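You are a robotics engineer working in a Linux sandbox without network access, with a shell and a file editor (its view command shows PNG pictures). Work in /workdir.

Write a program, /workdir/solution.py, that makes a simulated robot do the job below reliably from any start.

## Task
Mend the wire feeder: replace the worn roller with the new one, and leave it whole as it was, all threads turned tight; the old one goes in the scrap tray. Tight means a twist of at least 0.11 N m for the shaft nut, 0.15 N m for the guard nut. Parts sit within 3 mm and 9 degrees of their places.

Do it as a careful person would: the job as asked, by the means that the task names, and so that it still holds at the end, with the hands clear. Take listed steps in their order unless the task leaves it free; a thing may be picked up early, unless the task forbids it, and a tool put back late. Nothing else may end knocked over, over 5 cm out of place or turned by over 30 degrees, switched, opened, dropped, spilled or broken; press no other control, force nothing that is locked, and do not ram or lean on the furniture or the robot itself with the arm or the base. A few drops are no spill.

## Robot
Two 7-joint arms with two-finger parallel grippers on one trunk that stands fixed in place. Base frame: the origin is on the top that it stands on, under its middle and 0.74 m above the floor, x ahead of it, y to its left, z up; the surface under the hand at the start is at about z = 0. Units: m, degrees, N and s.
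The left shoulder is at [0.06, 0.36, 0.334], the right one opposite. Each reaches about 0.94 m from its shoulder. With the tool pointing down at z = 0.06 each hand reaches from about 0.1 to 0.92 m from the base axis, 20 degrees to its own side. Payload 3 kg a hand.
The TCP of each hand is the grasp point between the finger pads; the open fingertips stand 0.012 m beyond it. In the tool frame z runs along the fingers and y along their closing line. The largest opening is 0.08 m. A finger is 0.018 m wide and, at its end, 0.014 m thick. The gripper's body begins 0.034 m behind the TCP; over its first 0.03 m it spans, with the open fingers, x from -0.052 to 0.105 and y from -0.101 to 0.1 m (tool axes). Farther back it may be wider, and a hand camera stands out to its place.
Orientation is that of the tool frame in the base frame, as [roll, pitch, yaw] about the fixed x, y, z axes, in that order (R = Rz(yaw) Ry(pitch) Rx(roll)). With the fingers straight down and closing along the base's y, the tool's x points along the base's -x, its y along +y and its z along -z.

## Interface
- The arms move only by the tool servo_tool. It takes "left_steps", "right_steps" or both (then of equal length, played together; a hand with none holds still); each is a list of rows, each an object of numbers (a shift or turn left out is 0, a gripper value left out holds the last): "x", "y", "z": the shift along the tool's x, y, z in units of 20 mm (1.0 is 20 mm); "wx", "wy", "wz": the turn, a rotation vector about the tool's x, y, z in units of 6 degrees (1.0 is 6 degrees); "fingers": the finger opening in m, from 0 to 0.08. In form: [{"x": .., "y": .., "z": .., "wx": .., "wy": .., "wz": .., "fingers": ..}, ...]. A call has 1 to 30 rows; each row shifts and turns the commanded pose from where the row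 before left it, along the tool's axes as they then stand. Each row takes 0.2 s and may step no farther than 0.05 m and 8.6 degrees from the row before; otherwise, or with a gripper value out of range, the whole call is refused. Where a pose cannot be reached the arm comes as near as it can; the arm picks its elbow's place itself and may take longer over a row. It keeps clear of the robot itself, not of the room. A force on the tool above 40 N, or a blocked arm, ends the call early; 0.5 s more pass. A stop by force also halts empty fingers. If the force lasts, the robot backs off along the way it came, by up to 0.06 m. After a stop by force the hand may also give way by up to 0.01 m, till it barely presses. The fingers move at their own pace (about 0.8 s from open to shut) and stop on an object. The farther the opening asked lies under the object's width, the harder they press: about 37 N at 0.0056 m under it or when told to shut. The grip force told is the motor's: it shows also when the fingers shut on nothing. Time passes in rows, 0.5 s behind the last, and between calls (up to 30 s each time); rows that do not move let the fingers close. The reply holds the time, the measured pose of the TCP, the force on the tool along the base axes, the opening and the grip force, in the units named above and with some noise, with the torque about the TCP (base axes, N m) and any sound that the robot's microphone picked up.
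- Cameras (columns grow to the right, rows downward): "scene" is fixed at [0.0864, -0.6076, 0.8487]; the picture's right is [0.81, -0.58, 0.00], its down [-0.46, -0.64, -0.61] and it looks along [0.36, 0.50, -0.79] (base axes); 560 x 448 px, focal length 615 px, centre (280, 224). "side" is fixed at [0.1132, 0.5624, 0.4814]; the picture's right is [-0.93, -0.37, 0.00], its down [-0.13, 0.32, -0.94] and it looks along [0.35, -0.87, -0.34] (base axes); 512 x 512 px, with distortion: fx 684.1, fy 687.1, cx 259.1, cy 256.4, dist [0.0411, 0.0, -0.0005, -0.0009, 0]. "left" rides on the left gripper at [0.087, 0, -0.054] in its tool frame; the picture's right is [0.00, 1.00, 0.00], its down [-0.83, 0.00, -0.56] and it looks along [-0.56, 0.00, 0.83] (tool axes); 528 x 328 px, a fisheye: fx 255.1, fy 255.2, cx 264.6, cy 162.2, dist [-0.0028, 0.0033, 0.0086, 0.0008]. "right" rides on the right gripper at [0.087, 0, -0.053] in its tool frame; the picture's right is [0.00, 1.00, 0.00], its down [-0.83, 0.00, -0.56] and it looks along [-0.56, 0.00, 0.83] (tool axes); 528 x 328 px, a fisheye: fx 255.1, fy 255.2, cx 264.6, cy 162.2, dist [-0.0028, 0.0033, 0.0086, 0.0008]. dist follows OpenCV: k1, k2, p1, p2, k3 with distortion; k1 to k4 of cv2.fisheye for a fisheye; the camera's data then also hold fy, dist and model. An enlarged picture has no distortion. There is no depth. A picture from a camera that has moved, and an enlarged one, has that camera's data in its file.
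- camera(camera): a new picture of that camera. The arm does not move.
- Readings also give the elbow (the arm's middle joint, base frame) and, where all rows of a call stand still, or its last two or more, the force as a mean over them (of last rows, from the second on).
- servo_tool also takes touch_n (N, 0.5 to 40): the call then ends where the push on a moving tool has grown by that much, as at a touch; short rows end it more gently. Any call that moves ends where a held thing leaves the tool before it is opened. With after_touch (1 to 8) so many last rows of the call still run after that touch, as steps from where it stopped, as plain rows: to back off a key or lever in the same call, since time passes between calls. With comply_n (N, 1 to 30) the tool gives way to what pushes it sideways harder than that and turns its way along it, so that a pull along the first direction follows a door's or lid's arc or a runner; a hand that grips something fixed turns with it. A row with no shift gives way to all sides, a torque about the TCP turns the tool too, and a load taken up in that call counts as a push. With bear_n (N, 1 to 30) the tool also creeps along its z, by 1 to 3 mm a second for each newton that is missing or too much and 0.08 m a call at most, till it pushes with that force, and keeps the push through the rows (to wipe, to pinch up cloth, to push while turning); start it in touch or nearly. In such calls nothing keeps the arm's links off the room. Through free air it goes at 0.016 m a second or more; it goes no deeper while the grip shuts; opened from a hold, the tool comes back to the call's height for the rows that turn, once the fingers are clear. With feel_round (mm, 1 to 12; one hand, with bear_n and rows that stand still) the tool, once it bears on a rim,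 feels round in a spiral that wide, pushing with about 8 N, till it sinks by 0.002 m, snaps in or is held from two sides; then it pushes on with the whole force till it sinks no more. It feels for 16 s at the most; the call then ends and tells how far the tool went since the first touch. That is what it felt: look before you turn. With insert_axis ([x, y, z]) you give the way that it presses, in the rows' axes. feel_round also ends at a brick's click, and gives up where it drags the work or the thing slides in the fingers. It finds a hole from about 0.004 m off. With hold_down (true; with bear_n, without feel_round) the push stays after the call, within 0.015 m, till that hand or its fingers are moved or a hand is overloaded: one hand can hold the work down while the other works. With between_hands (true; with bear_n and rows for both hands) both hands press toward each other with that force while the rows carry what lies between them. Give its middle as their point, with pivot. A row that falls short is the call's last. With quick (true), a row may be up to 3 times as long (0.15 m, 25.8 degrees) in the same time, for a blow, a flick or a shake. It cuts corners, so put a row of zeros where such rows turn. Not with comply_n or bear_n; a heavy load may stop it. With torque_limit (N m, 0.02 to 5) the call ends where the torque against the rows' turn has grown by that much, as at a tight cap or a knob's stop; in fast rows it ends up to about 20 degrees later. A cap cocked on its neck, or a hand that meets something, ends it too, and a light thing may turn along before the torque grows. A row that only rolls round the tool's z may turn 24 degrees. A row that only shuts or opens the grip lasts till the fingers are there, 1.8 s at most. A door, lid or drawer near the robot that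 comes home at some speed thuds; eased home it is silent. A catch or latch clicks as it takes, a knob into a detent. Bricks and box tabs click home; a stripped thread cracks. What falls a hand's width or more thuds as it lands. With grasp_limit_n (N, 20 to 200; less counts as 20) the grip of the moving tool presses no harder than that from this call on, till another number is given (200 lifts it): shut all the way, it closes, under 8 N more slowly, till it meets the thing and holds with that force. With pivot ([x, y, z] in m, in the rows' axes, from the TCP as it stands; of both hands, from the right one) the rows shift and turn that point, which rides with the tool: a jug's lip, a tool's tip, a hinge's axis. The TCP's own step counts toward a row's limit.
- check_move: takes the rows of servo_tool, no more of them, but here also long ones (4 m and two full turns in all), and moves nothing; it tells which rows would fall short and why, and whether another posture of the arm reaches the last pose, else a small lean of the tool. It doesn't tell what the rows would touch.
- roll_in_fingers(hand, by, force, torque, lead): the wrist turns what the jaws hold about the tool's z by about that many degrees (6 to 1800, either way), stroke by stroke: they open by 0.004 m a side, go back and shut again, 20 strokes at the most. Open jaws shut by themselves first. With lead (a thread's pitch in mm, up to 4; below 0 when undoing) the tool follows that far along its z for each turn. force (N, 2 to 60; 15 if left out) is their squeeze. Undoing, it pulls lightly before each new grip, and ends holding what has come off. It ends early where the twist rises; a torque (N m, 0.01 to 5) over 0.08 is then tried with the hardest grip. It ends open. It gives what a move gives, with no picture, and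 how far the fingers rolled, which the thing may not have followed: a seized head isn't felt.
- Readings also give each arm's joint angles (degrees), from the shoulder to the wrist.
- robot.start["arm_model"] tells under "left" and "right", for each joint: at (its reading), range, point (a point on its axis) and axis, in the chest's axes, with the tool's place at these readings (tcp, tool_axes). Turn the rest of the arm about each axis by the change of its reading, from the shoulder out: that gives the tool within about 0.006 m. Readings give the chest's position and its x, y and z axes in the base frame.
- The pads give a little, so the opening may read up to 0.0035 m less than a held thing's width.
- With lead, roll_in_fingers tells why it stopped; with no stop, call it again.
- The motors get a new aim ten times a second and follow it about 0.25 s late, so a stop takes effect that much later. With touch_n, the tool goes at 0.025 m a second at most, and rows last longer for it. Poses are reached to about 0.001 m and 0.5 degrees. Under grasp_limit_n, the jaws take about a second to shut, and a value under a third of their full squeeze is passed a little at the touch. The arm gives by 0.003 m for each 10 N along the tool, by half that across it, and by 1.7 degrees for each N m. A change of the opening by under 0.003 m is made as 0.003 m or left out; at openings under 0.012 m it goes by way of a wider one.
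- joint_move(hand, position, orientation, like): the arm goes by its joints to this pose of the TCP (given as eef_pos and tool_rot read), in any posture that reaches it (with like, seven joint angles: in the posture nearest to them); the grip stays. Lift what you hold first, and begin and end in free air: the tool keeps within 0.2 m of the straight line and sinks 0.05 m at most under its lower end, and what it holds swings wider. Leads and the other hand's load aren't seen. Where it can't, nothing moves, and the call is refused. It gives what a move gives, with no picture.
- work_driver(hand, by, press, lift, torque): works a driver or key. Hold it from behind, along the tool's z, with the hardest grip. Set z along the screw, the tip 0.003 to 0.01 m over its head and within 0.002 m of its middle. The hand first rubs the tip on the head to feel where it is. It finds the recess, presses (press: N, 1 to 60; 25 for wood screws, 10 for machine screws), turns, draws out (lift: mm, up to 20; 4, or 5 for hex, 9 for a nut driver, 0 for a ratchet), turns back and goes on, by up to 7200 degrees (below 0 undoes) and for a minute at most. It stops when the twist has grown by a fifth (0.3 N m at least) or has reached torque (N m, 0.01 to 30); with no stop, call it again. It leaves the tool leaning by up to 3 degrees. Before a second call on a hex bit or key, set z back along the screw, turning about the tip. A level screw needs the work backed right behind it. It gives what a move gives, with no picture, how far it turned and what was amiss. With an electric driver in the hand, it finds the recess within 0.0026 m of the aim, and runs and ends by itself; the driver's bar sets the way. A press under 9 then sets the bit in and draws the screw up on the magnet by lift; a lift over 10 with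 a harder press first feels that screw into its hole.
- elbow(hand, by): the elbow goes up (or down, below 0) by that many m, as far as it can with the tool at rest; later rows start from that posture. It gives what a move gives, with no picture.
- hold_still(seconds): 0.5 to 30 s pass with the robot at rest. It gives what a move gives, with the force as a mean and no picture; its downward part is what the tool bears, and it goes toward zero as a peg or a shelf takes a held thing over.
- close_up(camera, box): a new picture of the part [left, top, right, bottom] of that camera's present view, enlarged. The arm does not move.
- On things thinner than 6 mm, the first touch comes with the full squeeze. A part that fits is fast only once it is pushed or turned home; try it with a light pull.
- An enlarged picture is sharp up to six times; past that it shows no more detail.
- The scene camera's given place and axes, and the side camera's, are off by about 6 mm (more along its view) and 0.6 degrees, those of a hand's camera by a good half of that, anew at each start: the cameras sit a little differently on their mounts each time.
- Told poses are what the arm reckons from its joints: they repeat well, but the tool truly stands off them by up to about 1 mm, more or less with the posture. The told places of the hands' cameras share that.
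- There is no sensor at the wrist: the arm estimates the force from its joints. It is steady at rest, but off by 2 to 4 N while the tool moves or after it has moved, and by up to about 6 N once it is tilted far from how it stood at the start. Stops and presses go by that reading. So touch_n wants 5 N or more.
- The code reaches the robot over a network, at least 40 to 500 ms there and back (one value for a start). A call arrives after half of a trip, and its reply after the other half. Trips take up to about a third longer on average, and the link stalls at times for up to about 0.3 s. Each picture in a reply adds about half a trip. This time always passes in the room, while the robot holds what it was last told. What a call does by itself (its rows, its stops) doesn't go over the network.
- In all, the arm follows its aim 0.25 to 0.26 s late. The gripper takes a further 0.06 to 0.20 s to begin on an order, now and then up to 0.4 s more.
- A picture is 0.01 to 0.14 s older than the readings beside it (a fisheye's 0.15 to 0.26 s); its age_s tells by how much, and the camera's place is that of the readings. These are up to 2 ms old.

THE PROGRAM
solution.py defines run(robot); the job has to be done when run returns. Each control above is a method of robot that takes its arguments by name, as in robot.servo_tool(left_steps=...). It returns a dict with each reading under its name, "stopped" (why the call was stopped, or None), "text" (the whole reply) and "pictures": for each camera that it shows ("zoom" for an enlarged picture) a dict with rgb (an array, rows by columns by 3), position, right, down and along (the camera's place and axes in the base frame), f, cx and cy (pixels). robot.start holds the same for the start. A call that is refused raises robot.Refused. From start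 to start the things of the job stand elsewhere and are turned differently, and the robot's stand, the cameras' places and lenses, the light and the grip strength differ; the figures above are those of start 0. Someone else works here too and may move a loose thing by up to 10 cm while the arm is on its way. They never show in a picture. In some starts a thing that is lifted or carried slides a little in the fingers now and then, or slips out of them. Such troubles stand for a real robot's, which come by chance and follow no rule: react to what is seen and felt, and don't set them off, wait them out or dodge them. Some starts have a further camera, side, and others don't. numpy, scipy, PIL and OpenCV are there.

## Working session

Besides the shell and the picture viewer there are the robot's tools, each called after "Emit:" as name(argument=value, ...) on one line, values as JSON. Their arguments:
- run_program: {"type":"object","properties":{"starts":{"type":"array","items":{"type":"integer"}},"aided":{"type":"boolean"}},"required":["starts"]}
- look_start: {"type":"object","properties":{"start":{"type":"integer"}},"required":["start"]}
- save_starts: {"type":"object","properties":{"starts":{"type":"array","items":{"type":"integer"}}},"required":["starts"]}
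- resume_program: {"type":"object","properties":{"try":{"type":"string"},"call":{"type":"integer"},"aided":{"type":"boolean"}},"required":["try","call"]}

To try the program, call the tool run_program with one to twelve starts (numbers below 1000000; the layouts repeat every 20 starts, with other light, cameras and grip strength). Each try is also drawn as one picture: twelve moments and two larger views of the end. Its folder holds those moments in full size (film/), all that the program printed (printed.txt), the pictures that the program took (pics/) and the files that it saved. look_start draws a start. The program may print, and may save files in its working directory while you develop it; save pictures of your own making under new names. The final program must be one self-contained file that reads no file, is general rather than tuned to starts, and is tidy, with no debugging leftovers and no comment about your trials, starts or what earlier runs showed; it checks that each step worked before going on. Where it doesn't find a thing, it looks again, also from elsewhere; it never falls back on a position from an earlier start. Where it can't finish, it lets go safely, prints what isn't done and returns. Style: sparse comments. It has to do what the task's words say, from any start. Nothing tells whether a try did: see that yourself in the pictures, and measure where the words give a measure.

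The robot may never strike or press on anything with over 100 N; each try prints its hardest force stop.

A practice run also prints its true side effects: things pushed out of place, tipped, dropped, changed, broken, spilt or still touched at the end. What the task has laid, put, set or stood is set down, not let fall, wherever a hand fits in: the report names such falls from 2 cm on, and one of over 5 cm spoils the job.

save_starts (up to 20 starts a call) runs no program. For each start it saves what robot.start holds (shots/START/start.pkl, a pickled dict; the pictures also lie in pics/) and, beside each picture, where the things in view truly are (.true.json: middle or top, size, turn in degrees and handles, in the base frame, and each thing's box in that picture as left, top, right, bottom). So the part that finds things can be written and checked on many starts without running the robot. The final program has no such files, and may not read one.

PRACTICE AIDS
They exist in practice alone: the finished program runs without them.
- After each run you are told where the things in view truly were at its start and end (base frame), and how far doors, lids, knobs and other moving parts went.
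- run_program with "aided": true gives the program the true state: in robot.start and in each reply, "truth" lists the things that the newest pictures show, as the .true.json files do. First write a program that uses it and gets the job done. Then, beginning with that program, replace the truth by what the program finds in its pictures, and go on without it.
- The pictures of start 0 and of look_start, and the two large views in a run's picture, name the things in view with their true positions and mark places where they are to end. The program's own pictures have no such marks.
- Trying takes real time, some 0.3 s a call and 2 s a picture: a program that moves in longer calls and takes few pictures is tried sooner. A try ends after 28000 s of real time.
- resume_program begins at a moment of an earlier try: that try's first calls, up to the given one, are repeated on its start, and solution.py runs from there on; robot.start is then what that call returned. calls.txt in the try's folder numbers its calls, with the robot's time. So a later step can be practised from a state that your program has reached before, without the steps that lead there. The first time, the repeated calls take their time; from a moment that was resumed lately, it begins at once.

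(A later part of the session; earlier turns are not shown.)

```bash
cd /workdir && cat dev/lib.py | head -150 && cat dev/e8.py
```

```text
import numpy as np, cv2, pickle, time
from scipy.spatial.transform import Rotation as Rot

def rot_of(rpy): return Rot.from_euler('xyz', rpy, degrees=True).as_matrix()
DOWN = np.diag([-1.0, 1.0, -1.0])
def Rz(a): return Rot.from_euler('z', a, degrees=True).as_matrix()
def Ry(a): return Rot.from_euler('y', a, degrees=True).as_matrix()
def Rx(a): return Rot.from_euler('x', a, degrees=True).as_matrix()
def down(yaw=0.0, pitch=0.0): return Rz(yaw) @ Ry(pitch) @ DOWN
LOG=[]
class Arm:
    def __init__(s, robot, side):
        s.robot, s.side = robot, side
        s.take(robot.start); s.sync()
    def sync(s): s.cp, s.cR = s.p.copy(), s.R.copy()
    def take(s, r):
        s.r = r
        s.p = np.array(r[s.side+'_eef_pos'], float)
        s.R = rot_of(r[s.side+'_tool_rot'])
        s.F = np.array(r[s.side+'_ft_force'], float)
        s.T = np.array(r[s.side+'_wrist_torque'], float)
        s.w = r[s.side+'_grip_width']
        s.g = r[s.side+'_grasp_force']
        s.q = np.array(r[s.side+'_joint angles'], float)
        return r
    def rows(s, p0, R0, p1, R1, step=0.04, turn=8.0):
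        rv = Rot.from_matrix(R0.T @ R1).as_rotvec()
        d = np.asarray(p1) - p0
        n = int(max(1, np.ceil(np.linalg.norm(d)/step), np.ceil(np.degrees(np.linalg.norm(rv))/turn)))
        out = []
        for i in range(n):
            Ri = R0 @ Rot.from_rotvec(rv*i/n).as_matrix()
            t = Ri.T @ d / n / 0.02
            w = np.degrees(rv)/n/6
            out.append(dict(x=t[0], y=t[1], z=t[2], wx=w[0], wy=w[1], wz=w[2]))
        return [{k: float(v) for k, v in r.items()} for r in out]
    def servo(s, rows, **kw):
        return s.take(s.robot.servo_tool(**{s.side+'_steps': rows}, **kw))
    def go(s, p, R=None, step=0.04, turn=8.0, fingers=None, **kw):
        R = s.cR if R is None else R
        p = np.asarray(p, float)
        rows = s.rows(s.cp, s.cR, p, R, step, turn)
        if fingers is not None: rows[0]['fingers'] = fingers
        for i in range(0, len(rows), 30):
            r = s.servo(rows[i:i+30], **kw)
            if r['stopped']: break
        s.cp, s.cR = p, R
        if r['stopped']: s.sync()
        elif np.linalg.norm(s.p-p)>0.005:
            print('SHORT'); s.sync()
        return r
    def show(s, tag=''):
        e=(s.p-s.cp)*1000; er=np.degrees(Rot.from_matrix(s.R@s.cR.T).as_rotvec())
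        print(tag, 't', s.r['time'], 'p', s.p.round(4), 'err',e.round(1),er.round(1), 'yaw', round((s.r[s.side+'_tool_rot'][2]+360)%360-180,1), 'F', s.F, 'T', s.T, 'w', s.w, 'g', s.g, 'q', s.q.round(0), 'stop', s.r['stopped'])
    def extra(s):
        print('   ',[l for l in s.r['text'].split('\n') if not l.startswith(('left','right_','chest','time'))])
    def shot(s, tag, P=None, half=60, box=None):
        if box is None and P is not None:
            Rc=s.R@CAM_R; pic=dict(position=s.p+s.R@CAM_T,right=Rc[:,0],down=Rc[:,1],along=Rc[:,2],f=255.1,fy=255.2,cx=264.6,cy=162.2,dist=[-0.0028, 0.0033, 0.0086, 0.0008],model='fisheye')
            u,v=project(pic,np.asarray(P,float))[0]
            u=np.clip(u,half,528-half); v=np.clip(v,half,328-half)
            box=[float(u-half), float(v-half), float(u+half), float(v+half)]
        if box is None:
            r=s.robot.camera(camera=s.side); pic=r['pictures'][s.side]
        else:
            r=s.robot.close_up(camera=s.side,box=box); pic=r['pictures']['zoom']
        LOG.append(dict(tag=tag,pic=pic,p=s.p.copy(),R=s.R.copy(),w=s.w,q=s.q.copy(),truth=r.get('truth'),side=s.side))
        pickle.dump(LOG,open('log.pkl','wb'))
        s.truth=r.get('truth')
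        return pic
    def tr(s,*names):
        for t in s.r.get('truth') or []:
            if t['name'] in names: print('      ',t['name'],t['centre'],t['yaw'],t['tilt'],t['foot_top_z'])

CAM_T = np.array([0.087, 0, -0.0535])
CAM_A = np.array([-0.5613, 0, 0.8276])
CAM_R = np.array([[0,1,0],[-0.8276,0,-0.5613],CAM_A]).T
def project(pic, P):
    d = np.atleast_2d(P) - pic['position']
    x, y, z = d @ pic['right'], d @ pic['down'], d @ pic['along']
    if pic.get('model') == 'fisheye':
        r = np.hypot(x, y); th = np.arctan2(r, z); k = pic['dist']
        td = th*(1+k[0]*th**2+k[1]*th**4+k[2]*th**6+k[3]*th**8)
        s = td/np.maximum(r, 1e-9)
        return np.c_[pic['cx']+pic['f']*x*s, pic['cy']+pic['fy']*y*s]
    return np.c_[pic['cx']+pic['f']*x/z, pic['cy']+pic.get('fy',pic['f'])*y/z]
def view_pose(P, R, dist):
    return np.asarray(P) - R @ CAM_A*dist - R @ CAM_T
def zoom_at(robot, cam, pic, P, half):
    u, v = project(pic, np.asarray(P))[0]
    return robot.close_up(camera=cam, box=[float(u-half), float(v-half), float(u+half), float(v+half)])['pictures']['zoom']
HAND=[264-70,250-70,264+70,250+70]
def run(robot):
    upd(robot.start)
    R = Arm(robot, 'right'); L = Arm(robot, 'left')
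    R.go(at(R.p, max(R.p[2], 0.36))); R.go([0.30, -0.62, 0.38])
    L.go(at(L.p, max(L.p[2], 0.34)))
    for k, (p, yaw) in enumerate([((0.22, -0.15, 0.33), 0), ((0.33, 0.0, 0.33), -90), ((0.38, -0.15, 0.33), -180)]):
        L.go(p, facing(yaw)); robot.hold_still(seconds=0.5); shot(L, 'over%d' % k); show(L, 'over')
    S = TRUTH['shaft nut']['c'].copy(); C = at(S, 0.045) + [0.012, 0, 0]
    for yaw, pitch in ((-180, 10), (-90, 10), (0, 10)):
        Rv = facing(yaw, pitch); L.go(view_pose(C, Rv, 0.22), Rv); robot.hold_still(seconds=0.5); shot(L, 'deck%d' % yaw, box_at(L, C, 92)); show(L, 'deck')
    c = TRUTH['new roller']['c']
    for yaw, pitch in ((0, 25), (-90, 25)):
        Rv = facing(yaw, pitch); L.go(view_pose(c, Rv, 0.26), Rv); robot.hold_still(seconds=0.5); shot(L, 'roller%d' % yaw, box_at(L, c, 44)); show(L, 'roller')
    L.grip(0, 200); P('grip', L.reply['left_grasp_force']); R.grip(0, 200); P('grip', R.reply['right_grasp_force'])
```

```bash
cd /workdir && cat dev/e5.py | head -120; echo ------; cat dev/e6.py | head -100; echo -----; cat dev/lm.py; cat dev/kin.py
```

```text
def run(robot):
    upd(robot.start)
    R = Arm(robot, 'right'); L = Arm(robot, 'left')
    S = np.array([0.368, -0.13, 0]); Y = S + [0.027, 0, 0]; G = S + [0, -0.048, 0]
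    def pick(name, z, w, yaw):
        for k in range(5):
            upd(robot.camera(camera='left')); c = TRUTH[name]['c']
            L.go(at(L.aim_p, 0.15)); L.go(at(c, 0.15), facing(yaw), fingers=w); L.go(at(c, z + 0.03)); upd(robot.camera(camera='left'))
            if np.linalg.norm(TRUTH[name]['c'] - c) > 0.002: P('moved', name, c, TRUTH[name]['c']); robot.hold_still(seconds=4); continue
            shot(L, name + '_table', box_at(L, c, 70))
            L.go(at(c, z), step=0.01, touch_n=8); L.grip(0); show(L, 'took', name)
            ok = L.go(at(c, 0.15)); show(L, 'up', name)
            if ok: return
        raise SystemExit
    def trial(name, c, z0, z1, dx, dy, dyaw, **how):
        L.go(at(c + [dx / 1e3, dy / 1e3, 0], z0), facing(-90 + dyaw))
        e = (L.p - c) * 1000
        L.go(at(L.aim_p, z1), step=0.002, **how); upd(L.reply); t = TRUTH[name]
        P('  trial', dx, dy, dyaw, 'real', e[:2].round(1), 'end', ((L.p - c) * 1000).round(1), 'F', L.force, t['c'], t['yaw'], t['tilt'], (L.reply['stopped'] or '')[:70])
        L.go(at(L.aim_p, z0), step=0.01)
    pick('new roller', 0.018, 0.05, -94)
    L.go(at(S, 0.15), facing(-90)); L.go(at(S, 0.11)); show(L, 'hover', 'new roller'); shot(L, 'new_hover', HAND)
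    for dx, dy, dyaw in [(0, 0, 0), (1, 0, 0), (0, 1, 0), (-1, 0, 0), (0, -1, 0), (0, 0, 4), (0, 0, 8), (2, 0, 0), (0, 2, 0), (0, 0, 0)]:
        trial('new roller', S, 0.108, 0.064, dx, dy, dyaw, touch_n=8)
    shot(L, 'new_after', HAND)
    L.go(at(S, 0.064), facing(-90), step=0.002, touch_n=8); show(L, 'in', 'new roller'); L.grip(0.048); L.go(at(S, 0.15)); shot(L, 'new_on', box_at(L, at(S, 0.06), 60)); show(L, 'out', 'new roller')
    pick('shaft collar', 0.014, 0.03, -90)
    L.go(at(S, 0.15), facing(-90)); L.go(at(S, 0.105)); show(L, 'hover', 'shaft collar'); shot(L, 'collar_hover', HAND)
    for dx, dy, dyaw in [(0, 0, 0), (1, 0, 0), (0, 1, 0), (-1, 0, 0), (0, -1, 0), (2, 0, 0), (0, 2, 0), (0, 0, 0)]:
        trial('shaft collar', S, 0.103, 0.075, dx, dy, dyaw, touch_n=8)
    L.go(at(S, 0.075), facing(-90), step=0.002, touch_n=8); show(L, 'in', 'shaft collar'); L.grip(0.028); L.go(at(S, 0.15)); shot(L, 'collar_on', box_at(L, at(S, 0.06), 60)); show(L, 'out', 'shaft collar')
    pick('shaft nut', 0.019, 0.036, -90)
    L.go(at(S, 0.15), facing(-90)); L.go(at(S, 0.112)); show(L, 'hover', 'shaft nut'); shot(L, 'sn_hover', HAND)
    for dx, dy, dyaw in [(0, 0, 0), (1, 0, 0), (0, 1, 0), (-1, 0, 0), (0, -1, 0), (0, 0, 0)]:
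        trial('shaft nut', S, 0.11, 0.09, dx, dy, dyaw, touch_n=6)
    L.go(at(S, 0.09), facing(-90), step=0.002, touch_n=6); show(L, 'in', 'shaft nut')
------
def run(robot):
    upd(robot.start)
    R = Arm(robot, 'right'); L = Arm(robot, 'left')
    S = np.array([0.368, -0.13, 0]); Y = S + [0.027, 0, 0]; G = S + [0, -0.048, 0]
    def pick(name, z, w, yaw):
        for k in range(5):
            upd(robot.camera(camera='left')); c = TRUTH[name]['c']
            L.go(at(L.aim_p, 0.15)); L.go(at(c, 0.15), facing(yaw), fingers=w); L.go(at(c, z + 0.03)); upd(robot.camera(camera='left'))
            if np.linalg.norm(TRUTH[name]['c'] - c) > 0.002: P('moved', name, c, TRUTH[name]['c']); robot.hold_still(seconds=4); continue
            shot(L, name + '_table', box_at(L, c, 70))
            L.go(at(c, z), step=0.01, touch_n=8); L.grip(0); show(L, 'took', name)
            ok = L.go(at(c, 0.15)); show(L, 'up', name)
            if ok: return
        raise SystemExit
    def feel(A, name, c, z0, z1, dx, dy, n=8, wide=3):
        A.go(at(A.aim_p, z0), step=0.01); A.go(at(c + [dx / 1e3, dy / 1e3, 0], z0))
        A.go(at(A.aim_p, z1), step=0.002, touch_n=5); show(A, 'touch %s %s' % (dx, dy), name)
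        A.servo([{'z': 0.0}] * 5, bear_n=n, feel_round=wide); A.sync(); show(A, '  felt', name)
    def screw(name, tq):
        for k in range(6):
            L.read(robot.roll_in_fingers(hand='left', by=1800, force=20, lead=1.0, torque=tq)); L.sync(); show(L, 'roll', name)
            if L.reply['stopped']: break
    for dx, dy in [(2, 0), (-1, -1.5), (0, 0)]:
        feel(L, 'shaft nut', S, 0.11, 0.09, dx, dy)
    screw('shaft nut', 0.18)
    L.go(at(L.p, 0.15)); shot(L, 'sn_on', box_at(L, at(S, 0.08), 60))
    L.go([0.25, 0.10, 0.3], facing(-90))
    R.go([0.36, -0.45, 0.3]); R.go(at(Y, 0.2)); R.go(at(Y, 0.125)); show(R, 'hover', 'pressure yoke'); shot(R, 'yoke_hover', [164, 128, 364, 328])
    for dx, dy in [(0, 0), (1, 0), (0, 1), (0, -1), (2, 0)]:
        R.go(at(Y + [dx / 1e3, dy / 1e3, 0], 0.11)); e = R.p - Y; R.go(at(R.aim_p, 0.076), step=0.002, touch_n=6); show(R, 'yoke %s' % (e[:2] * 1000).round(1), 'pressure yoke'); R.go(at(R.aim_p, 0.11), step=0.01)
    feel(R, 'pressure yoke', Y, 0.11, 0.076, 1.5, 1)
    R.grip(0.08); R.go(at(R.p, 0.2)); show(R, 'left it', 'pressure yoke'); R.go([0.36, -0.45, 0.3]); R.go([0.30, -0.62, 0.38])
    pick('roller guard', 0.021, 0.035, -90)
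    L.go(at(S, 0.15)); shot(L, 'guard_hover'); shot(L, 'guard_hover', [164, 100, 364, 300])
    for dx, dy in [(0, 0), (1, 0), (0, 1), (-1, 0), (0, -1), (2, 0)]:
        L.go(at(S + [dx / 1e3, dy / 1e3, 0], 0.137)); e = L.p - S; L.go(at(L.aim_p, 0.112), step=0.002, touch_n=6); show(L, 'guard %s' % (e[:2] * 1000).round(1), 'roller guard'); L.go(at(L.aim_p, 0.137), step=0.01)
    feel(L, 'roller guard', S, 0.137, 0.112, 1.5, 1)
    L.grip(0.035); L.go(at(L.p, 0.15)); show(L, 'left it', 'roller guard')
    pick('guard nut', 0.02, 0.038, -90)
    L.go(at(G, 0.15)); shot(L, 'gn_hover', HAND)
    feel(L, 'guard nut', G, 0.14, 0.115, 0, 0)
    screw('guard nut', 0.22)
    L.go(at(L.p, 0.25)); shot(L, 'end')
-----
import sys,pickle,numpy as np,cv2
def sheet(ims,out,cols=4,size=420):
    o=[]
    for tag,im in ims:
        h,w=im.shape[:2]; k=size/max(h,w)
        im=cv2.resize(np.ascontiguousarray(im),(int(w*k),int(h*k)),interpolation=cv2.INTER_AREA)
        c=np.zeros((size,size,3),np.uint8); c[:im.shape[0],:im.shape[1]]=im
        cv2.putText(c,str(tag),(4,16),0,0.5,(0,255,255),1,cv2.LINE_AA); o.append(c)
    while len(o)%cols: o.append(o[0]*0)
    cv2.imwrite(out,np.vstack([np.hstack(o[i:i+cols]) for i in range(0,len(o),cols)])[...,::-1])
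if __name__=='__main__':
    L=pickle.load(open(f'runs/{sys.argv[1]}/log.pkl','rb'))
    sheet([(l['tag'],l['pic']['rgb']) for l in L],'m1.png',int(sys.argv[2]) if len(sys.argv)>2 else 4)
import numpy as np, pickle
from scipy.spatial.transform import Rotation as Rot
from scipy.optimize import least_squares
DOWN = np.diag([-1.0, 1.0, -1.0])
def Rz(a): return Rot.from_euler('z', a, degrees=True).as_matrix()
def Ry(a): return Rot.from_euler('y', a, degrees=True).as_matrix()
def down(yaw=0.0, pitch=0.0): return Rz(yaw) @ Ry(pitch) @ DOWN
class Kin:
    def __init__(s, start, side):
        m=start['arm_model'][side]
        s.at=np.radians(m['at']); s.lim=np.radians(m['range'])
        c=np.array(start['chest position']); A=np.array(start['chest axes']).T
        s.pt=c+np.array(m['point'])@A.T; s.ax=np.array(m['axis'])@A.T
        s.ax/=np.linalg.norm(s.ax,axis=1)[:,None]
        s.tcp=c+A@m['tcp']; s.R0=A@np.array(m['tool_axes']).T
    def fk(s,q):
        Rs=Rot.from_rotvec(s.ax*(q-s.at)[:,None]).as_matrix()
        R=np.eye(3); t=np.zeros(3); P=np.zeros((7,3)); A=np.zeros((7,3))
        for i in range(7):
            P[i]=R@s.pt[i]+t; A[i]=R@s.ax[i]
            R=R@Rs[i]; t=P[i]-R@s.pt[i]
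        p=R@s.tcp+t
        return p,R@s.R0,np.vstack([np.cross(A,p-P).T,A.T]),P
    def ik(s,p,R,q0):
        q=q0.copy(); lo,hi=s.lim.T
        w=np.array([0.05,0.05,0.3,0,0.3,0,0])
        for it in range(120):
            pp,RR,J,_=s.fk(q)
            e=np.r_[p-pp,Rot.from_matrix(R@RR.T).as_rotvec()]
            m=np.radians([25,20,25,20,25,25,30])
            over=np.maximum(0,q-(hi-m))-np.maximum(0,(lo+m)-q)
            k=w+30*(over!=0)
            g=w*q+30*over
            W=np.array([1e5]*3+[1e4]*3)
            dq=np.linalg.solve(J.T*W@J+np.diag(k+0.3),J.T@(W*e)-g)
            dq*=min(1,0.25/max(abs(dq).max(),1e-9))
            q=np.clip(q+dq,lo,hi)
            if abs(dq).max()<1e-3: break
        return q,np.linalg.norm(e[:3]),np.degrees(np.linalg.norm(e[3:])),np.degrees(np.minimum(q-lo,hi-q).min())
if __name__=='__main__':
    st=pickle.load(open('shots/0/start.pkl','rb'))
    np.set_printoptions(linewidth=200,suppress=True)
    K={s:Kin(st,s) for s in ('left','right')}
    print(K['right'].fk(np.radians([-46.4,-56.3,91.4,157.2,76.8,58.2,-109.4]))[0], '0.368 -0.1783 0.1182')
    for side,pts in [('right',[(0.368,-0.13,0.07,90),(0.318,-0.23,0.07,90),(0.345,-0.23,0.08,0),(0.395,-0.13,0.08,0),(0.202,-0.248,0.014,90),(0.266,-0.383,0.014,0),(0.247,-0.44,0.02,0),(0.22,-0.05,0.014,0),(0.22,0.05,0.014,90)]),
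                     ('left',[(0.368,-0.13,0.07,-90),(0.368,-0.13,0.07,90),(0.318,-0.23,0.07,-90),(0.368,-0.278,0.12,-90),(0.395,-0.23,0.08,0),(0.395,-0.23,0.08,-180),(0.202,-0.248,0.014,-90),(0.266,-0.383,0.014,-90),(0.247,-0.44,0.02,-90),(0.43,-0.354,0.02,-90),(0.482,-0.386,0.02,-90),(0.22,-0.05,0.014,0),(0.22,0.05,0.014,-90)])]:
        k=K[side]; sg=1 if side=='right' else -1
        for x,y,z,yaw in pts:
            az=np.degrees(np.arctan2(y-k.pt[0][1],x-k.pt[0][0]))
            for sw in (0,60,-60):
                q0=np.radians([sg*az-sw*0.8,10 if sw==0 else -20,sw,140,sw*0.5,40,sg*(az-yaw)])
                q,e,er,m=k.ik(np.array([x,y,z]),down(yaw),q0)
                print(side,(x,y,z,yaw),'r=%.3f'%np.hypot(y-k.pt[0][1],x-k.pt[0][0]),np.degrees(q).round(0),'e %.4f %.1f m %.0f'%(e,er,m),k.fk(q)[3][3].round(2))
```

View /workdir/start0/pics/000_scene.png

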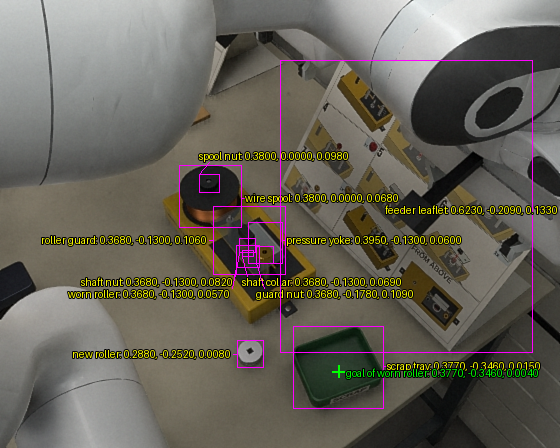

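```bash
cd /workdir && python3 dev/lm.py 023_start4 4 && python3 - <<'E'
import pickle,numpy as np
L=pickle.load(open('runs/023_start4/log.pkl','rb'))
for l in L:
    p=l['pic']; print(l['tag'],p['rgb'].shape,{k:(np.round(v,4).tolist() if k!='model' else v) for k,v in p.items() if k!='rgb'})
for t in L[1]['truth']: print(t)
E
```

```text
over0 (328, 528, 3) {'position': [0.134, -0.1499, 0.3837], 'right': [-0.0007, 1.0, 0.0001], 'down': [0.8262, 0.0006, 0.5635], 'along': [0.5635, 0.0006, -0.8262], 'f': 255.1, 'cx': 264.6, 'cy': 162.2, 'fy': 255.2, 'dist': [-0.0028, 0.0033, 0.0086, 0.0008], 'model': 'fisheye', 'age_s': 0.24}
over1 (328, 528, 3) {'position': [0.3311, 0.0863, 0.3834], 'right': [1.0, -0.0008, -0.0016], 'down': [0.0002, -0.8259, 0.5639], 'along': [-0.0018, -0.5638, -0.8259], 'f': 255.1, 'cx': 264.6, 'cy': 162.2, 'fy': 255.2, 'dist': [-0.0028, 0.0033, 0.0086, 0.0008], 'model': 'fisheye', 'age_s': 0.234}
over2 (328, 528, 3) {'position': [0.4679, -0.1508, 0.3835], 'right': [-0.0024, -1.0, -0.0023], 'down': [-0.8268, 0.0007, 0.5625], 'along': [-0.5625, 0.0033, -0.8268], 'f': 255.1, 'cx': 264.6, 'cy': 162.2, 'fy': 255.2, 'dist': [-0.0028, 0.0033, 0.0086, 0.0008], 'model': 'fisheye', 'age_s': 0.226}
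deck-180 (528, 528, 3) {'position': [0.4705, -0.1306, 0.2457], 'right': [0.0005, -1.0, -0.0013], 'down': [-0.911, -0.001, 0.4126], 'along': [-0.4126, 0.001, -0.911], 'f': 667.0, 'cx': 266.0, 'cy': 263.3, 'age_s': 0.231}
deck-90 (528, 528, 3) {'position': [0.3814, -0.0403, 0.2457], 'right': [1.0, -0.0013, 0.0033], 'down': [-0.0026, -0.9115, 0.4113], 'along': [0.0025, -0.4113, -0.9115], 'f': 666.2, 'cx': 269.2, 'cy': 265.3, 'age_s': 0.246}
deck0 (528, 528, 3) {'position': [0.2916, -0.1309, 0.2457], 'right': [-0.0038, 1.0, 0.005], 'down': [0.9108, 0.0013, 0.4129], 'along': [0.4129, 0.0062, -0.9108], 'f': 666.2, 'cx': 264.7, 'cy': 267.9, 'age_s': 0.244}
roller0 (528, 528, 3) {'position': [0.4279, -0.2022, 0.2646], 'right': [-0.0054, 1.0, -0.001], 'down': [0.9865, 0.0054, 0.1635], 'along': [0.1636, -0.0001, -0.9865], 'f': 1497.8, 'cx': 262.7, 'cy': 269.9, 'age_s': 0.245}
roller-90 (528, 528, 3) {'position': [0.4688, -0.1611, 0.2651], 'right': [1.0, 0.0019, 0.0013], 'down': [0.0016, -0.9869, 0.1611], 'along': [0.0016, -0.1611, -0.9869], 'f': 1499.9, 'cx': 266.9, 'cy': 263.1, 'age_s': 0.233}
{'name': 'new roller', 'centre': [0.468, -0.202, 0.008], 'size': [0.038, 0.038, 0.016], 'yaw': -10.0, 'tilt': 0, 'foot_top_z': [0.0, 0.016], 'c': array([ 0.468, -0.202,  0.008])}
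{'name': 'shaft collar', 'centre': [0.368, -0.13, 0.069], 'size': [0.016, 0.016, 0.008], 'yaw': -90.0, 'tilt': 0, 'foot_top_z': [0.065, 0.073], 'c': array([ 0.368, -0.13 ,  0.069])}
{'name': 'pressure yoke', 'centre': [0.395, -0.13, 0.06], 'size': [0.07, 0.03, 0.03], 'yaw': -90.0, 'tilt': 0, 'foot_top_z': [0.045, 0.076], 'c': array([ 0.395, -0.13 ,  0.06 ])}
{'name': 'roller guard', 'centre': [0.368, -0.13, 0.106], 'size': [0.12, 0.056, 0.022], 'yaw': -90.0, 'tilt': 0, 'foot_top_z': [0.095, 0.117], 'c': array([ 0.368, -0.13 ,  0.106])}
{'name': 'shaft nut', 'centre': [0.368, -0.13, 0.082], 'size': [0.023, 0.023, 0.018], 'yaw': -90.0, 'tilt': 0, 'foot_top_z': [0.073, 0.091], 'c': array([ 0.368, -0.13 ,  0.082])}
{'name': 'guard nut', 'centre': [0.368, -0.178, 0.109], 'size': [0.024, 0.024, 0.019], 'yaw': -90.0, 'tilt': 0, 'foot_top_z': [0.099, 0.118], 'c': array([ 0.368, -0.178,  0.109])}
{'name': 'worn roller', 'centre': [0.368, -0.13, 0.057], 'size': [0.038, 0.038, 0.016], 'yaw': -90.0, 'tilt': 0, 'foot_top_z': [0.049, 0.065], 'c': array([ 0.368, -0.13 ,  0.057])}
{'name': 'scrap', 'top': [0.43, -0.354, 0.004], 'size': [0.104, 0.084], 'yaw': -73.0, 'c': array([ 0.43 , -0.354,  0.004])}
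{'name': 'spool nut', 'centre': [0.38, 0.0, 0.098], 'size': [0.031, 0.031, 0.015], 'yaw': -90.0, 'tilt': 0, 'foot_top_z': [0.091, 0.106], 'c': array([0.38 , 0.   , 0.098])}
{'name': 'wire spool', 'centre': [0.38, 0.0, 0.068], 'size': [0.097, 0.097, 0.045], 'yaw': -90.0, 'tilt': 0, 'foot_top_z': [0.045, 0.09], 'c': array([0.38 , 0.   , 0.068])}
{'name': 'stem sleeve', 'centre': [0.265, 0.26, 0.028], 'size': [0.016, 0.016, 0.036], 'yaw': 90.0, 'tilt': 0, 'foot_top_z': [0.01, 0.046], 'c': array([0.265, 0.26 , 0.028])}
{'name': 'feeder leaflet', 'centre': [0.639, -0.111, 0.133], 'size': [0.42, 0.193, 0.265], 'yaw': -91.0, 'tilt': 0, 'foot_top_z': [0.0, 0.265], 'c': array([ 0.639, -0.111,  0.133])}
{'name': 'centre disc', 'centre': [0.475, 0.27, 0.014], 'size': [0.03, 0.03, 0.008], 'yaw': 90.0, 'tilt': 0, 'foot_top_z': [0.01, 0.018], 'c': array([0.475, 0.27 , 0.014])}
{'name': 'stem sleeve', 'centre': [0.265, 0.315, 0.028], 'size': [0.016, 0.016, 0.036], 'yaw': 90.0, 'tilt': 0, 'foot_top_z': [0.01, 0.046], 'c': array([0.265, 0.315, 0.028])}
```

View /workdir/m1.png

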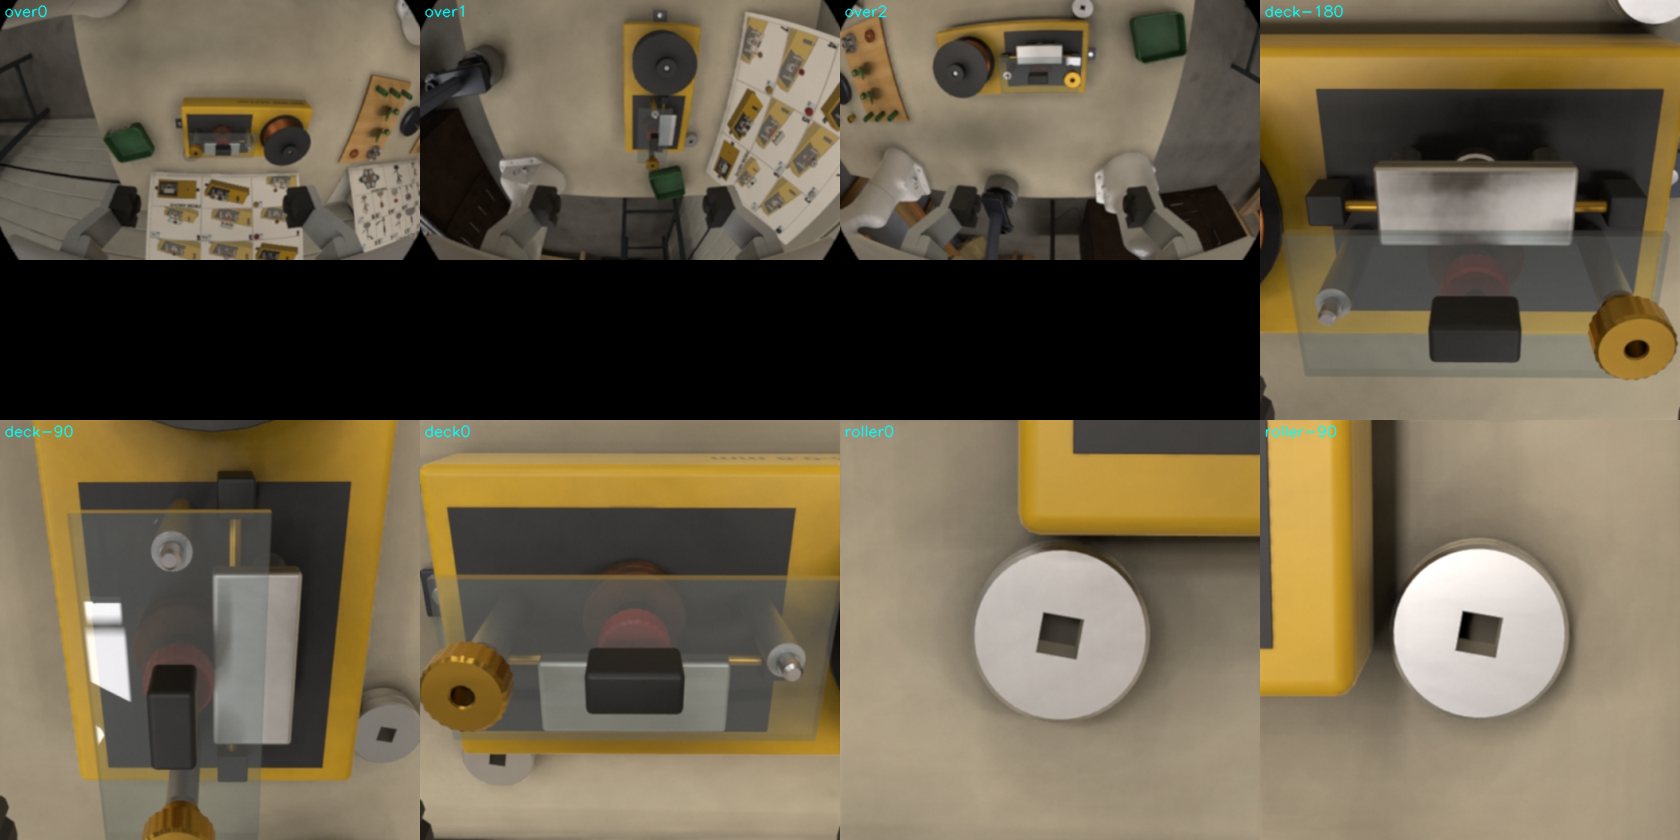

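```bash
cd /workdir && cat dev/e7.py; cut -c1-260 runs/022_start0/log.txt | head -30; cat dev/e4.py; cut -c1-300 runs/015_start0/log.txt | head -30
```

```text
def run(robot):
    upd(robot.start)
    L = Arm(robot, 'left')
    P(robot.start['truth'][:2])
    c = at(L.p, 0.118)
    for z in (0.118, 0.114):
        L.go(at(c, z)); L.go(at(c, z), facing(heading(L.R) + 5)); L.grip(0, 200)
        out = []
        for k in range(14):
            L.go(L.aim_p + [0, 0, 0.001], step=0.0005); out.append('%.1f/%.0f' % (L.p[2] * 1000, L.force[2]))
            if L.reply['stopped']: break
        P('pull', out); L.grip(0.036)
    for z, rate in ((0.118, 3), (0.114, 3), (0.114, 10), (0.122, 3)):
        L.go(at(c, z), facing(-60)); L.go(at(c, z), facing(40)); L.go(at(c, z), facing(30)); L.grip(0, 200)
        out = []; W = []
        for k in range(24):
            L.servo([{'wz': rate / 6}] + [{'z': 0.0}]); upd(L.reply); out.append(L.torque[2]); W.append(L.width)
            if L.q[6] < -150: break
        P(z, rate, 'mean %.3f' % np.mean(out), out and np.array(out), W, TRUTH['guard nut']['yaw'], extra(L.reply))
        L.sync(); L.grip(0.036)
    out = []
    L.go(at(c, z), facing(-60)); L.go(at(c, z), facing(40)); L.go(at(c, z), facing(30))
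    for k in range(24):
        L.servo([{'wz': 3 / 6}] + [{'z': 0.0}]); out.append(L.torque[2])
    P('free', np.mean(out), np.std(out)); L.sync()
    L.go(at(c, 0.116)); L.grip(0, 200); out = []
    for k in range(24):
        L.servo([{'wz': -2 / 6}] + [{'z': 0.0}]); upd(L.reply); out.append('%d/%.2f' % (TRUTH['guard nut']['yaw'], L.torque[2]))
    P('undo', out)
[{'name': 'new roller', 'centre': [0.368, -0.13, 0.057], 'size': [0.038, 0.038, 0.016], 'yaw': 90.0, 'tilt': 0, 'foot_top_z': [0.049, 0.065], 'c': array([ 0.368, -0.13 ,  0.057])}, {'name': 'shaft collar', 'centre': [0.368, -0.13, 0.069], 'size': [0.016, 0.016
pull ['118.0/1', '118.1/-1', '118.1/-4', '118.1/-4', '118.1/-8', '118.1/-11', '118.5/-13', '119.4/-13', '120.4/-17', '121.4/-16', '122.0/-17', '123.1/-17', '124.0/-16', '124.7/-16']
pull ['118.5/-1', '118.5/-6', '118.5/-8', '118.5/-9', '118.5/-11', '118.8/-14', '120.1/-14', '120.4/-14', '121.8/-17', '122.3/-17', '123.9/-17', '124.4/-17', '125.5/-17', '126.3/-17']
0.118 3 mean 0.132 [ 0.29  0.09  0.02  0.2   0.02 -0.05  0.07  0.16  0.12  0.16  0.21  0.22
  0.08  0.17  0.16  0.13  0.05 -0.09  0.15  0.17  0.23  0.2   0.21  0.2 ] [0.0238, 0.0241, 0.0241, 0.0241, 0.0238, 0.0238, 0.0235, 0.0235, 0.0235, 0.0235, 0.0238, 0.0238, 0.0238, 0.0241, 0.0241, 0.0238, 0.0238, 0.0235, 0.0235, 0.0235, 0.0235, 0.0238, 0.0238, 0
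0.114 3 mean 0.150 [ 0.44  0.28  0.04  0.18  0.06 -0.02  0.12 -0.03  0.07  0.25  0.22  0.31
  0.24  0.14  0.04  0.06  0.18  0.1  -0.06  0.04  0.29  0.26  0.28  0.12] [0.0238, 0.0238, 0.0241, 0.0241, 0.0241, 0.0241, 0.0241, 0.0238, 0.0238, 0.0238, 0.0238, 0.0238, 0.0241, 0.0241, 0.0241, 0.0241, 0.0241, 0.0238, 0.0238, 0.0238, 0.0238, 0.0238, 0.0238, 0
0.114 10 mean 0.120 [ 0.32  0.04  0.18  0.11 -0.02  0.01  0.22  0.14  0.12  0.23  0.01 -0.16
  0.18  0.11  0.02  0.38  0.04  0.02  0.15  0.18  0.05  0.28  0.15] [0.0241, 0.0241, 0.0238, 0.0241, 0.0241, 0.0238, 0.0238, 0.0241, 0.0235, 0.0238, 0.0241, 0.0235, 0.0238, 0.0241, 0.0235, 0.0238, 0.0241, 0.0235, 0.0238, 0.0241, 0.0235, 0.0238, 0.0241] -125.0 
0.122 3 mean 0.168 [-0.03  0.13  0.31  0.3   0.1   0.24  0.27  0.11 -0.05  0.12  0.09  0.17
  0.28  0.41  0.38  0.08  0.14  0.03  0.1   0.03  0.15  0.12  0.19  0.37] [0.0235, 0.0235, 0.0235, 0.0238, 0.0238, 0.0241, 0.0241, 0.0241, 0.0238, 0.0235, 0.0235, 0.0235, 0.0235, 0.0238, 0.0238, 0.0241, 0.0241, 0.0241, 0.0238, 0.0235, 0.0235, 0.0235, 0.0235, 0
free -0.0020833333333333324 0.05171872377474999
undo ['-126/0.17', '-126/0.24', '-126/0.01', '-126/-0.33', '-126/-0.09', '-126/-0.34', '-125/-0.14', '-125/-0.12', '-125/0.15', '-124/-0.09', '-124/0.08', '-124/-0.11', '-124/-0.16', '-124/0.08', '-124/-0.12', '-124/0.04', '-124/0.20', '-124/0.01', '-124/0.08'
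def run(robot):
    upd(robot.start)
    R = Arm(robot, 'right'); L = Arm(robot, 'left')
    S = np.array([0.368, -0.13, 0]); Y = S + [0.027, 0, 0]
    L.go([0.25, 0.10, 0.3])
    R.go(at(Y, 0.25), facing(0), fingers=0.08); R.go(at(Y, 0.12)); show(R, 'over')
    def take(A, p, z, w, name, zup, step=0.01):
        for k in range(4):
            A.go(at(p, z + 0.04), fingers=w); A.go(at(p, z), step=0.01, touch_n=8); A.grip(0); show(A, 'took', name); shot(A, name + '_in', HAND if w < 0.07 else [164, 128, 364, 328])
            ok = A.go(at(p, zup), step=step); show(A, 'up', name)
            if ok and A.width > w - 0.02:
                shot(A, name + '_up', HAND if w < 0.07 else [164, 128, 364, 328]); return
            A.grip(w)
        raise SystemExit
    take(R, Y, 0.080, 0.08, 'pressure yoke', 0.125)
    R.go(at(Y, 0.2)); R.go([0.36, -0.45, 0.3]); R.go([0.30, -0.62, 0.38]); show(R, 'parked', 'pressure yoke')
    L.go(at(S, 0.16), facing(-90), fingers=0.035); L.go(at(S, 0.092), step=0.01, touch_n=8); show(L, 'down')
    for k in range(5):
        L.read(robot.roll_in_fingers(hand='left', by=-1800, force=20, lead=-1.0)); L.sync(); show(L, 'roll', 'shaft nut')
        if L.reply['stopped']: break
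    L.go(at(L.p, 0.15), step=0.01); show(L, 'up', 'shaft nut'); shot(L, 'sn', HAND)
    def park(x, y, z, name):
        L.go([x, y, 0.15], facing(-90)); L.go([x, y, z + 0.006]); L.go([x, y, z - 0.006], step=0.001, touch_n=5); show(L, 'set', name)
        L.grip(L.width + 0.016); L.go([x, y, 0.15])
    park(0.16, 0.06, 0.019, 'shaft nut')
    L.go(at(S, 0.15), facing(-90), fingers=0.028); take(L, S, 0.078, 0.028, 'shaft collar', 0.115); L.go(at(S, 0.15))
    park(0.22, 0.07, 0.013, 'shaft collar')
    L.go(at(S, 0.15), facing(-90), fingers=0.048); take(L, S, 0.068, 0.048, 'worn roller', 0.115); shot(L, 'bare', box_at(L, at(S, 0.06), 60)); L.go(at(S, 0.15))
    T = TRUTH['scrap']['c']
    L.go(at(T, 0.15)); show(L, 'over tray'); L.go(at(T, 0.03)); L.go(at(T, 0.015), step=0.001, touch_n=5); show(L, 'set', 'worn roller')
    L.grip(0.048); L.go(at(T, 0.15)); shot(L, 'tray')
    for yaw in (-90, 0, -180):
        Rv = facing(yaw); L.go(view_pose(at(S, 0.06), Rv, 0.17), Rv); shot(L, 'bare%d' % yaw, box_at(L, at(S, 0.06), 60))
    L.go(at(S, 0.15), facing(-90)); show(L, 'end')
over t 232.9 p [ 0.3952 -0.1309  0.1203] err [ 0.2 -0.9  0.3] yaw 0.1 F [1.4 1.1 2.1] T [-0.18  0.08  0.1 ] w 0.08 q [  2   2  32 155  -2  23  36] []
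took t 238.0 p [ 0.3943 -0.1299  0.0802] err [-0.7  0.1  0.2] yaw -0.1 F [0.5 4.6 1.9] T [0.05 0.08 0.1 ] w 0.0693 q [  4  10  27 154 -16  17  46] []
       pressure yoke [ 0.395 -0.13   0.06 ] -90.0 0
up t 240.2 p [ 0.3938 -0.1307  0.1157] err [0. 0. 0.] yaw -0.2 F [ 1.1  0.1 -0.1] T [-0.2   0.17 -0.01] w 0.0023 q [  2   3  32 155  -4  22  38] ['stopped in row 5 (right hand): the held thing left the tool; the commanded pose is now the measured one']
       pressure yoke [ 0.395 -0.13   0.06 ] -90.0 0
took t 246.8 p [ 0.3949 -0.13    0.0805] err [-0.1  0.   0.5] yaw -0.2 F [2.4 1.  1.6] T [-0.08  0.36  0.07] w 0.0693 q [  5  10  26 154 -17  17  47] []
       pressure yoke [ 0.395 -0.13   0.06 ] -90.0 0
up t 248.9 p [ 0.3948 -0.1298  0.1251] err [-0.2  0.2  0.1] yaw -0.2 F [ 0.8  0.1 -1.1] T [-0.01  0.08  0.03] w 0.0693 q [  2   1  32 155  -1  24  36] []
       pressure yoke [ 0.395 -0.13   0.105] -90.0 0
parked t 254.8 p [ 0.2996 -0.6195  0.3797] err [-0.4  0.5 -0.3] yaw -0.3 F [ 3.1  0.4 -0.7] T [-0.14  0.48  0.01] w 0.0693 q [-25 -39 -19 146 -13  72 -35] []
       pressure yoke [ 0.299 -0.62   0.36 ] -90.0 0
down t 260.7 p [ 0.3672 -0.13    0.0919] err [-0.8  0.  -0.1] yaw -90.0 F [-0.5  0.4  1.2] T [-0.04 -0.22  0.18] w 0.0354 q [ 82  29 -23 120  20  34 -46] []
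roll t 332.8 p [ 0.3671 -0.1303  0.0939] err [0. 0. 0.] yaw 70.7 F [ 0.6 -0.4  0.2] T [ 0.11 -0.02  0.01] w 0.036 q [ 77  28 -19 120  16  34 118] ['fingers rolled: -881.0', 'strokes: 7']
       shaft nut [ 0.368 -0.13   0.085] 71.0 0
roll t 405.1 p [ 0.3671 -0.1306  0.0964] err [0. 0. 0.] yaw 70.9 F [-0.8  0.   0.4] T [ 0.05 -0.16 -0.04] w 0.036 q [ 75  27 -17 121  15  33 118] ['fingers rolled: -900.0', 'strokes: 6']
       shaft nut [ 0.368 -0.13   0.087] -110.0 0
roll t 448.3 p [ 0.3676 -0.1304  0.1016] err [0. 0. 0.] yaw 71.5 F [-1.1  0.3  0.5] T [-0.01 -0.26 -0.19] w 0.0229 q [ 80  27 -22 121  18  34 117] ['fingers rolled: -540.0', 'strokes: 4', 'stopped: it has come off its thread and is still held']
       shaft nut [ 0.368 -0.13   0.093] 72.0 1
up t 450.1 p [ 0.3672 -0.1301  0.1509] err [-0.4  0.3  0.9] yaw 71.5 F [-0.8  0.   1.1] T [ 0.02 -0.28 -0.14] w 0.0226 q [ 87  22 -29 121  17  40 117] []
       shaft nut [ 0.368 -0.13   0.143] 72.0 2
set t 460.0 p [0.1596 0.0597 0.0178] err [0. 0. 0.] yaw -90.1 F [-0.8 -0.4  0.7] T [-0.04 -0.32  0.07] w 0.0226 q [ 75  17   6 165  37  -2 -47] ["stopped in row 12 (left hand): the force on the tool changed by as much as was asked; the commanded pose now lies on the row's lin"]
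       shaft nut [0.16  0.06  0.009] -90.0 1
took t 471.2 p [ 0.3678 -0.1291  0.0787] err [-0.2  0.9  0.7] yaw -89.8 F [-2.   0.5  1.6] T [ 0.14 -0.41  0.15] w 0.0148 q [ 88  33 -30 120  28  34 -51] []
       shaft collar [ 0.369 -0.13   0.069] -90.0 1
up t 473.1 p [ 0.3675 -0.1287  0.1158] err [-0.5  1.3  0.8] yaw -89.8 F [-0.3  1.1 -0.5] T [-0.07 -0.1  -0.05] w 0.0148 q [ 90  28 -32 121  24  38 -48] []
       shaft collar [ 0.368 -0.13   0.106] -90.0 1
set t 480.5 p [0.2199 0.0709 0.014 ] err [0. 0. 0.] yaw -89.8 F [-0.8  0.2  1.3] T [-0.07 -0.32  0.02] w 0.0148 q [ 79  20  -5 159  58   2 -73] ["stopped in row 7 (left hand): the force on the tool changed by as much as was asked; the commanded pose now lies on the row's line"]
       shaft collar [0.22  0.07  0.004] -90.0 1
took t 490.9 p [ 0.3673 -0.1297  0.0679] err [-0.7  0.3 -0.1] yaw -90.1 F [-1.6  0.7  2.2] T [ 0.04 -0.29 -0.08] w 0.0374 q [ 95  37 -36 118  37  36 -57] []
       worn roller [ 0.368 -0.13   0.057] -90.0 0
```

```bash
cd /workdir && cat lst.py; python3 - <<'E'
import json,glob
for s in range(20):
    T=json.load(open(glob.glob(f'shots/{s}/pics/*scene.true.json')[0]))
    T=T if isinstance(T,list) else T.get('things',T)
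    d={t['name']:t for t in T}
    g=lambda n:(d[n].get('centre',d[n].get('top'))[:2],d[n]['yaw']) if n in d else None
    print(s,g('shaft nut'),'roller',g('new roller'),'tray',g('scrap'),'leaf',g('feeder leaflet'))
E
```

```text
import json,glob,pickle
for s in range(20):
    T={}
    for c in ['scene','right','left','side']:
        try:
            d=json.load(open(f'shots/{s}/pics/000_{c}.true.json'))
        except: continue
        for t in d['things']: T.setdefault(t['name'],t)
    st=pickle.load(open(f'shots/{s}/start.pkl','rb'))
    print('==',s, list(st['pictures'].keys()), st['left_eef_pos'],st['right_eef_pos'])
    for n,t in T.items():
        print('   ',n,t.get('centre',t.get('top')),t['size'],t['yaw'])
0 ([0.368, -0.13], -90.0) roller ([0.288, -0.252], 86.0) tray ([0.377, -0.346], -15.0) leaf ([0.623, -0.209], -88.0)
1 ([0.318, -0.23], -90.0) roller ([0.208, -0.195], -112.0) tray ([0.273, -0.419], -93.0) leaf ([0.58, -0.18], -94.0)
2 ([0.368, -0.23], -90.0) roller ([0.257, -0.205], -129.0) tray ([0.247, -0.44], 167.0) leaf ([0.603, -0.194], -91.0)
3 ([0.368, -0.13], -90.0) roller ([0.383, -0.279], -130.0) tray ([0.235, -0.213], 22.0) leaf ([0.628, -0.114], -91.0)
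4 ([0.368, -0.13], -90.0) roller ([0.468, -0.202], -10.0) tray ([0.43, -0.354], -73.0) leaf ([0.639, -0.111], -91.0)
5 ([0.368, -0.13], -90.0) roller ([0.2, -0.186], -96.0) tray ([0.406, -0.324], 86.0) leaf ([0.617, -0.069], -91.0)
6 ([0.368, -0.13], -90.0) roller ([0.185, -0.142], -163.0) tray ([0.356, -0.325], 48.0) leaf ([0.587, -0.114], -77.0)
7 ([0.368, -0.13], -90.0) roller ([0.282, -0.353], 31.0) tray ([0.408, -0.329], -96.0) leaf ([0.636, -0.154], -88.0)
8 ([0.368, -0.13], -90.0) roller ([0.257, -0.166], 91.0) tray ([0.43, -0.339], -88.0) leaf ([0.623, -0.002], -91.0)
9 ([0.368, -0.18], -90.0) roller ([0.299, -0.373], -8.0) tray ([0.482, -0.386], -58.0) leaf ([0.611, -0.084], -88.0)
10 ([0.368, -0.13], -90.0) roller ([0.38, -0.301], 132.0) tray ([0.258, -0.31], -4.0) leaf ([0.585, -0.07], -78.0)
11 ([0.318, -0.18], -90.0) roller ([0.212, -0.236], -175.0) tray ([0.278, -0.36], 91.0) leaf ([0.548, -0.065], -84.0)
12 ([0.318, -0.13], -90.0) roller ([0.435, -0.098], -123.0) tray ([0.35, -0.344], -93.0) leaf ([0.588, -0.113], -89.0)
13 ([0.368, -0.13], -90.0) roller ([0.305, -0.339], -82.0) tray ([0.414, -0.301], -79.0) leaf ([0.641, -0.115], -88.0)
14 ([0.368, -0.13], -90.0) roller ([0.27, -0.193], 76.0) tray ([0.33, -0.322], -35.0) leaf ([0.598, -0.128], -96.0)
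15 ([0.368, -0.13], -90.0) roller ([0.202, -0.248], 86.0) tray ([0.317, -0.278], -123.0) leaf ([0.605, -0.031], -87.0)
16 ([0.368, -0.13], -90.0) roller ([0.464, -0.16], -20.0) tray ([0.42, -0.306], -92.0) leaf ([0.614, -0.048], -94.0)
17 ([0.368, -0.13], -90.0) roller ([0.254, -0.222], -135.0) tray ([0.43, -0.307], -87.0) leaf ([0.617, -0.05], -92.0)
18 ([0.368, -0.13], -90.0) roller ([0.266, -0.383], -179.0) tray ([0.248, -0.228], -90.0) leaf ([0.591, -0.202], -89.0)
19 ([0.368, -0.13], -90.0) roller ([0.275, -0.358], 116.0) tray ([0.378, -0.349], 79.0) leaf ([0.557, -0.098], -92.0)
```

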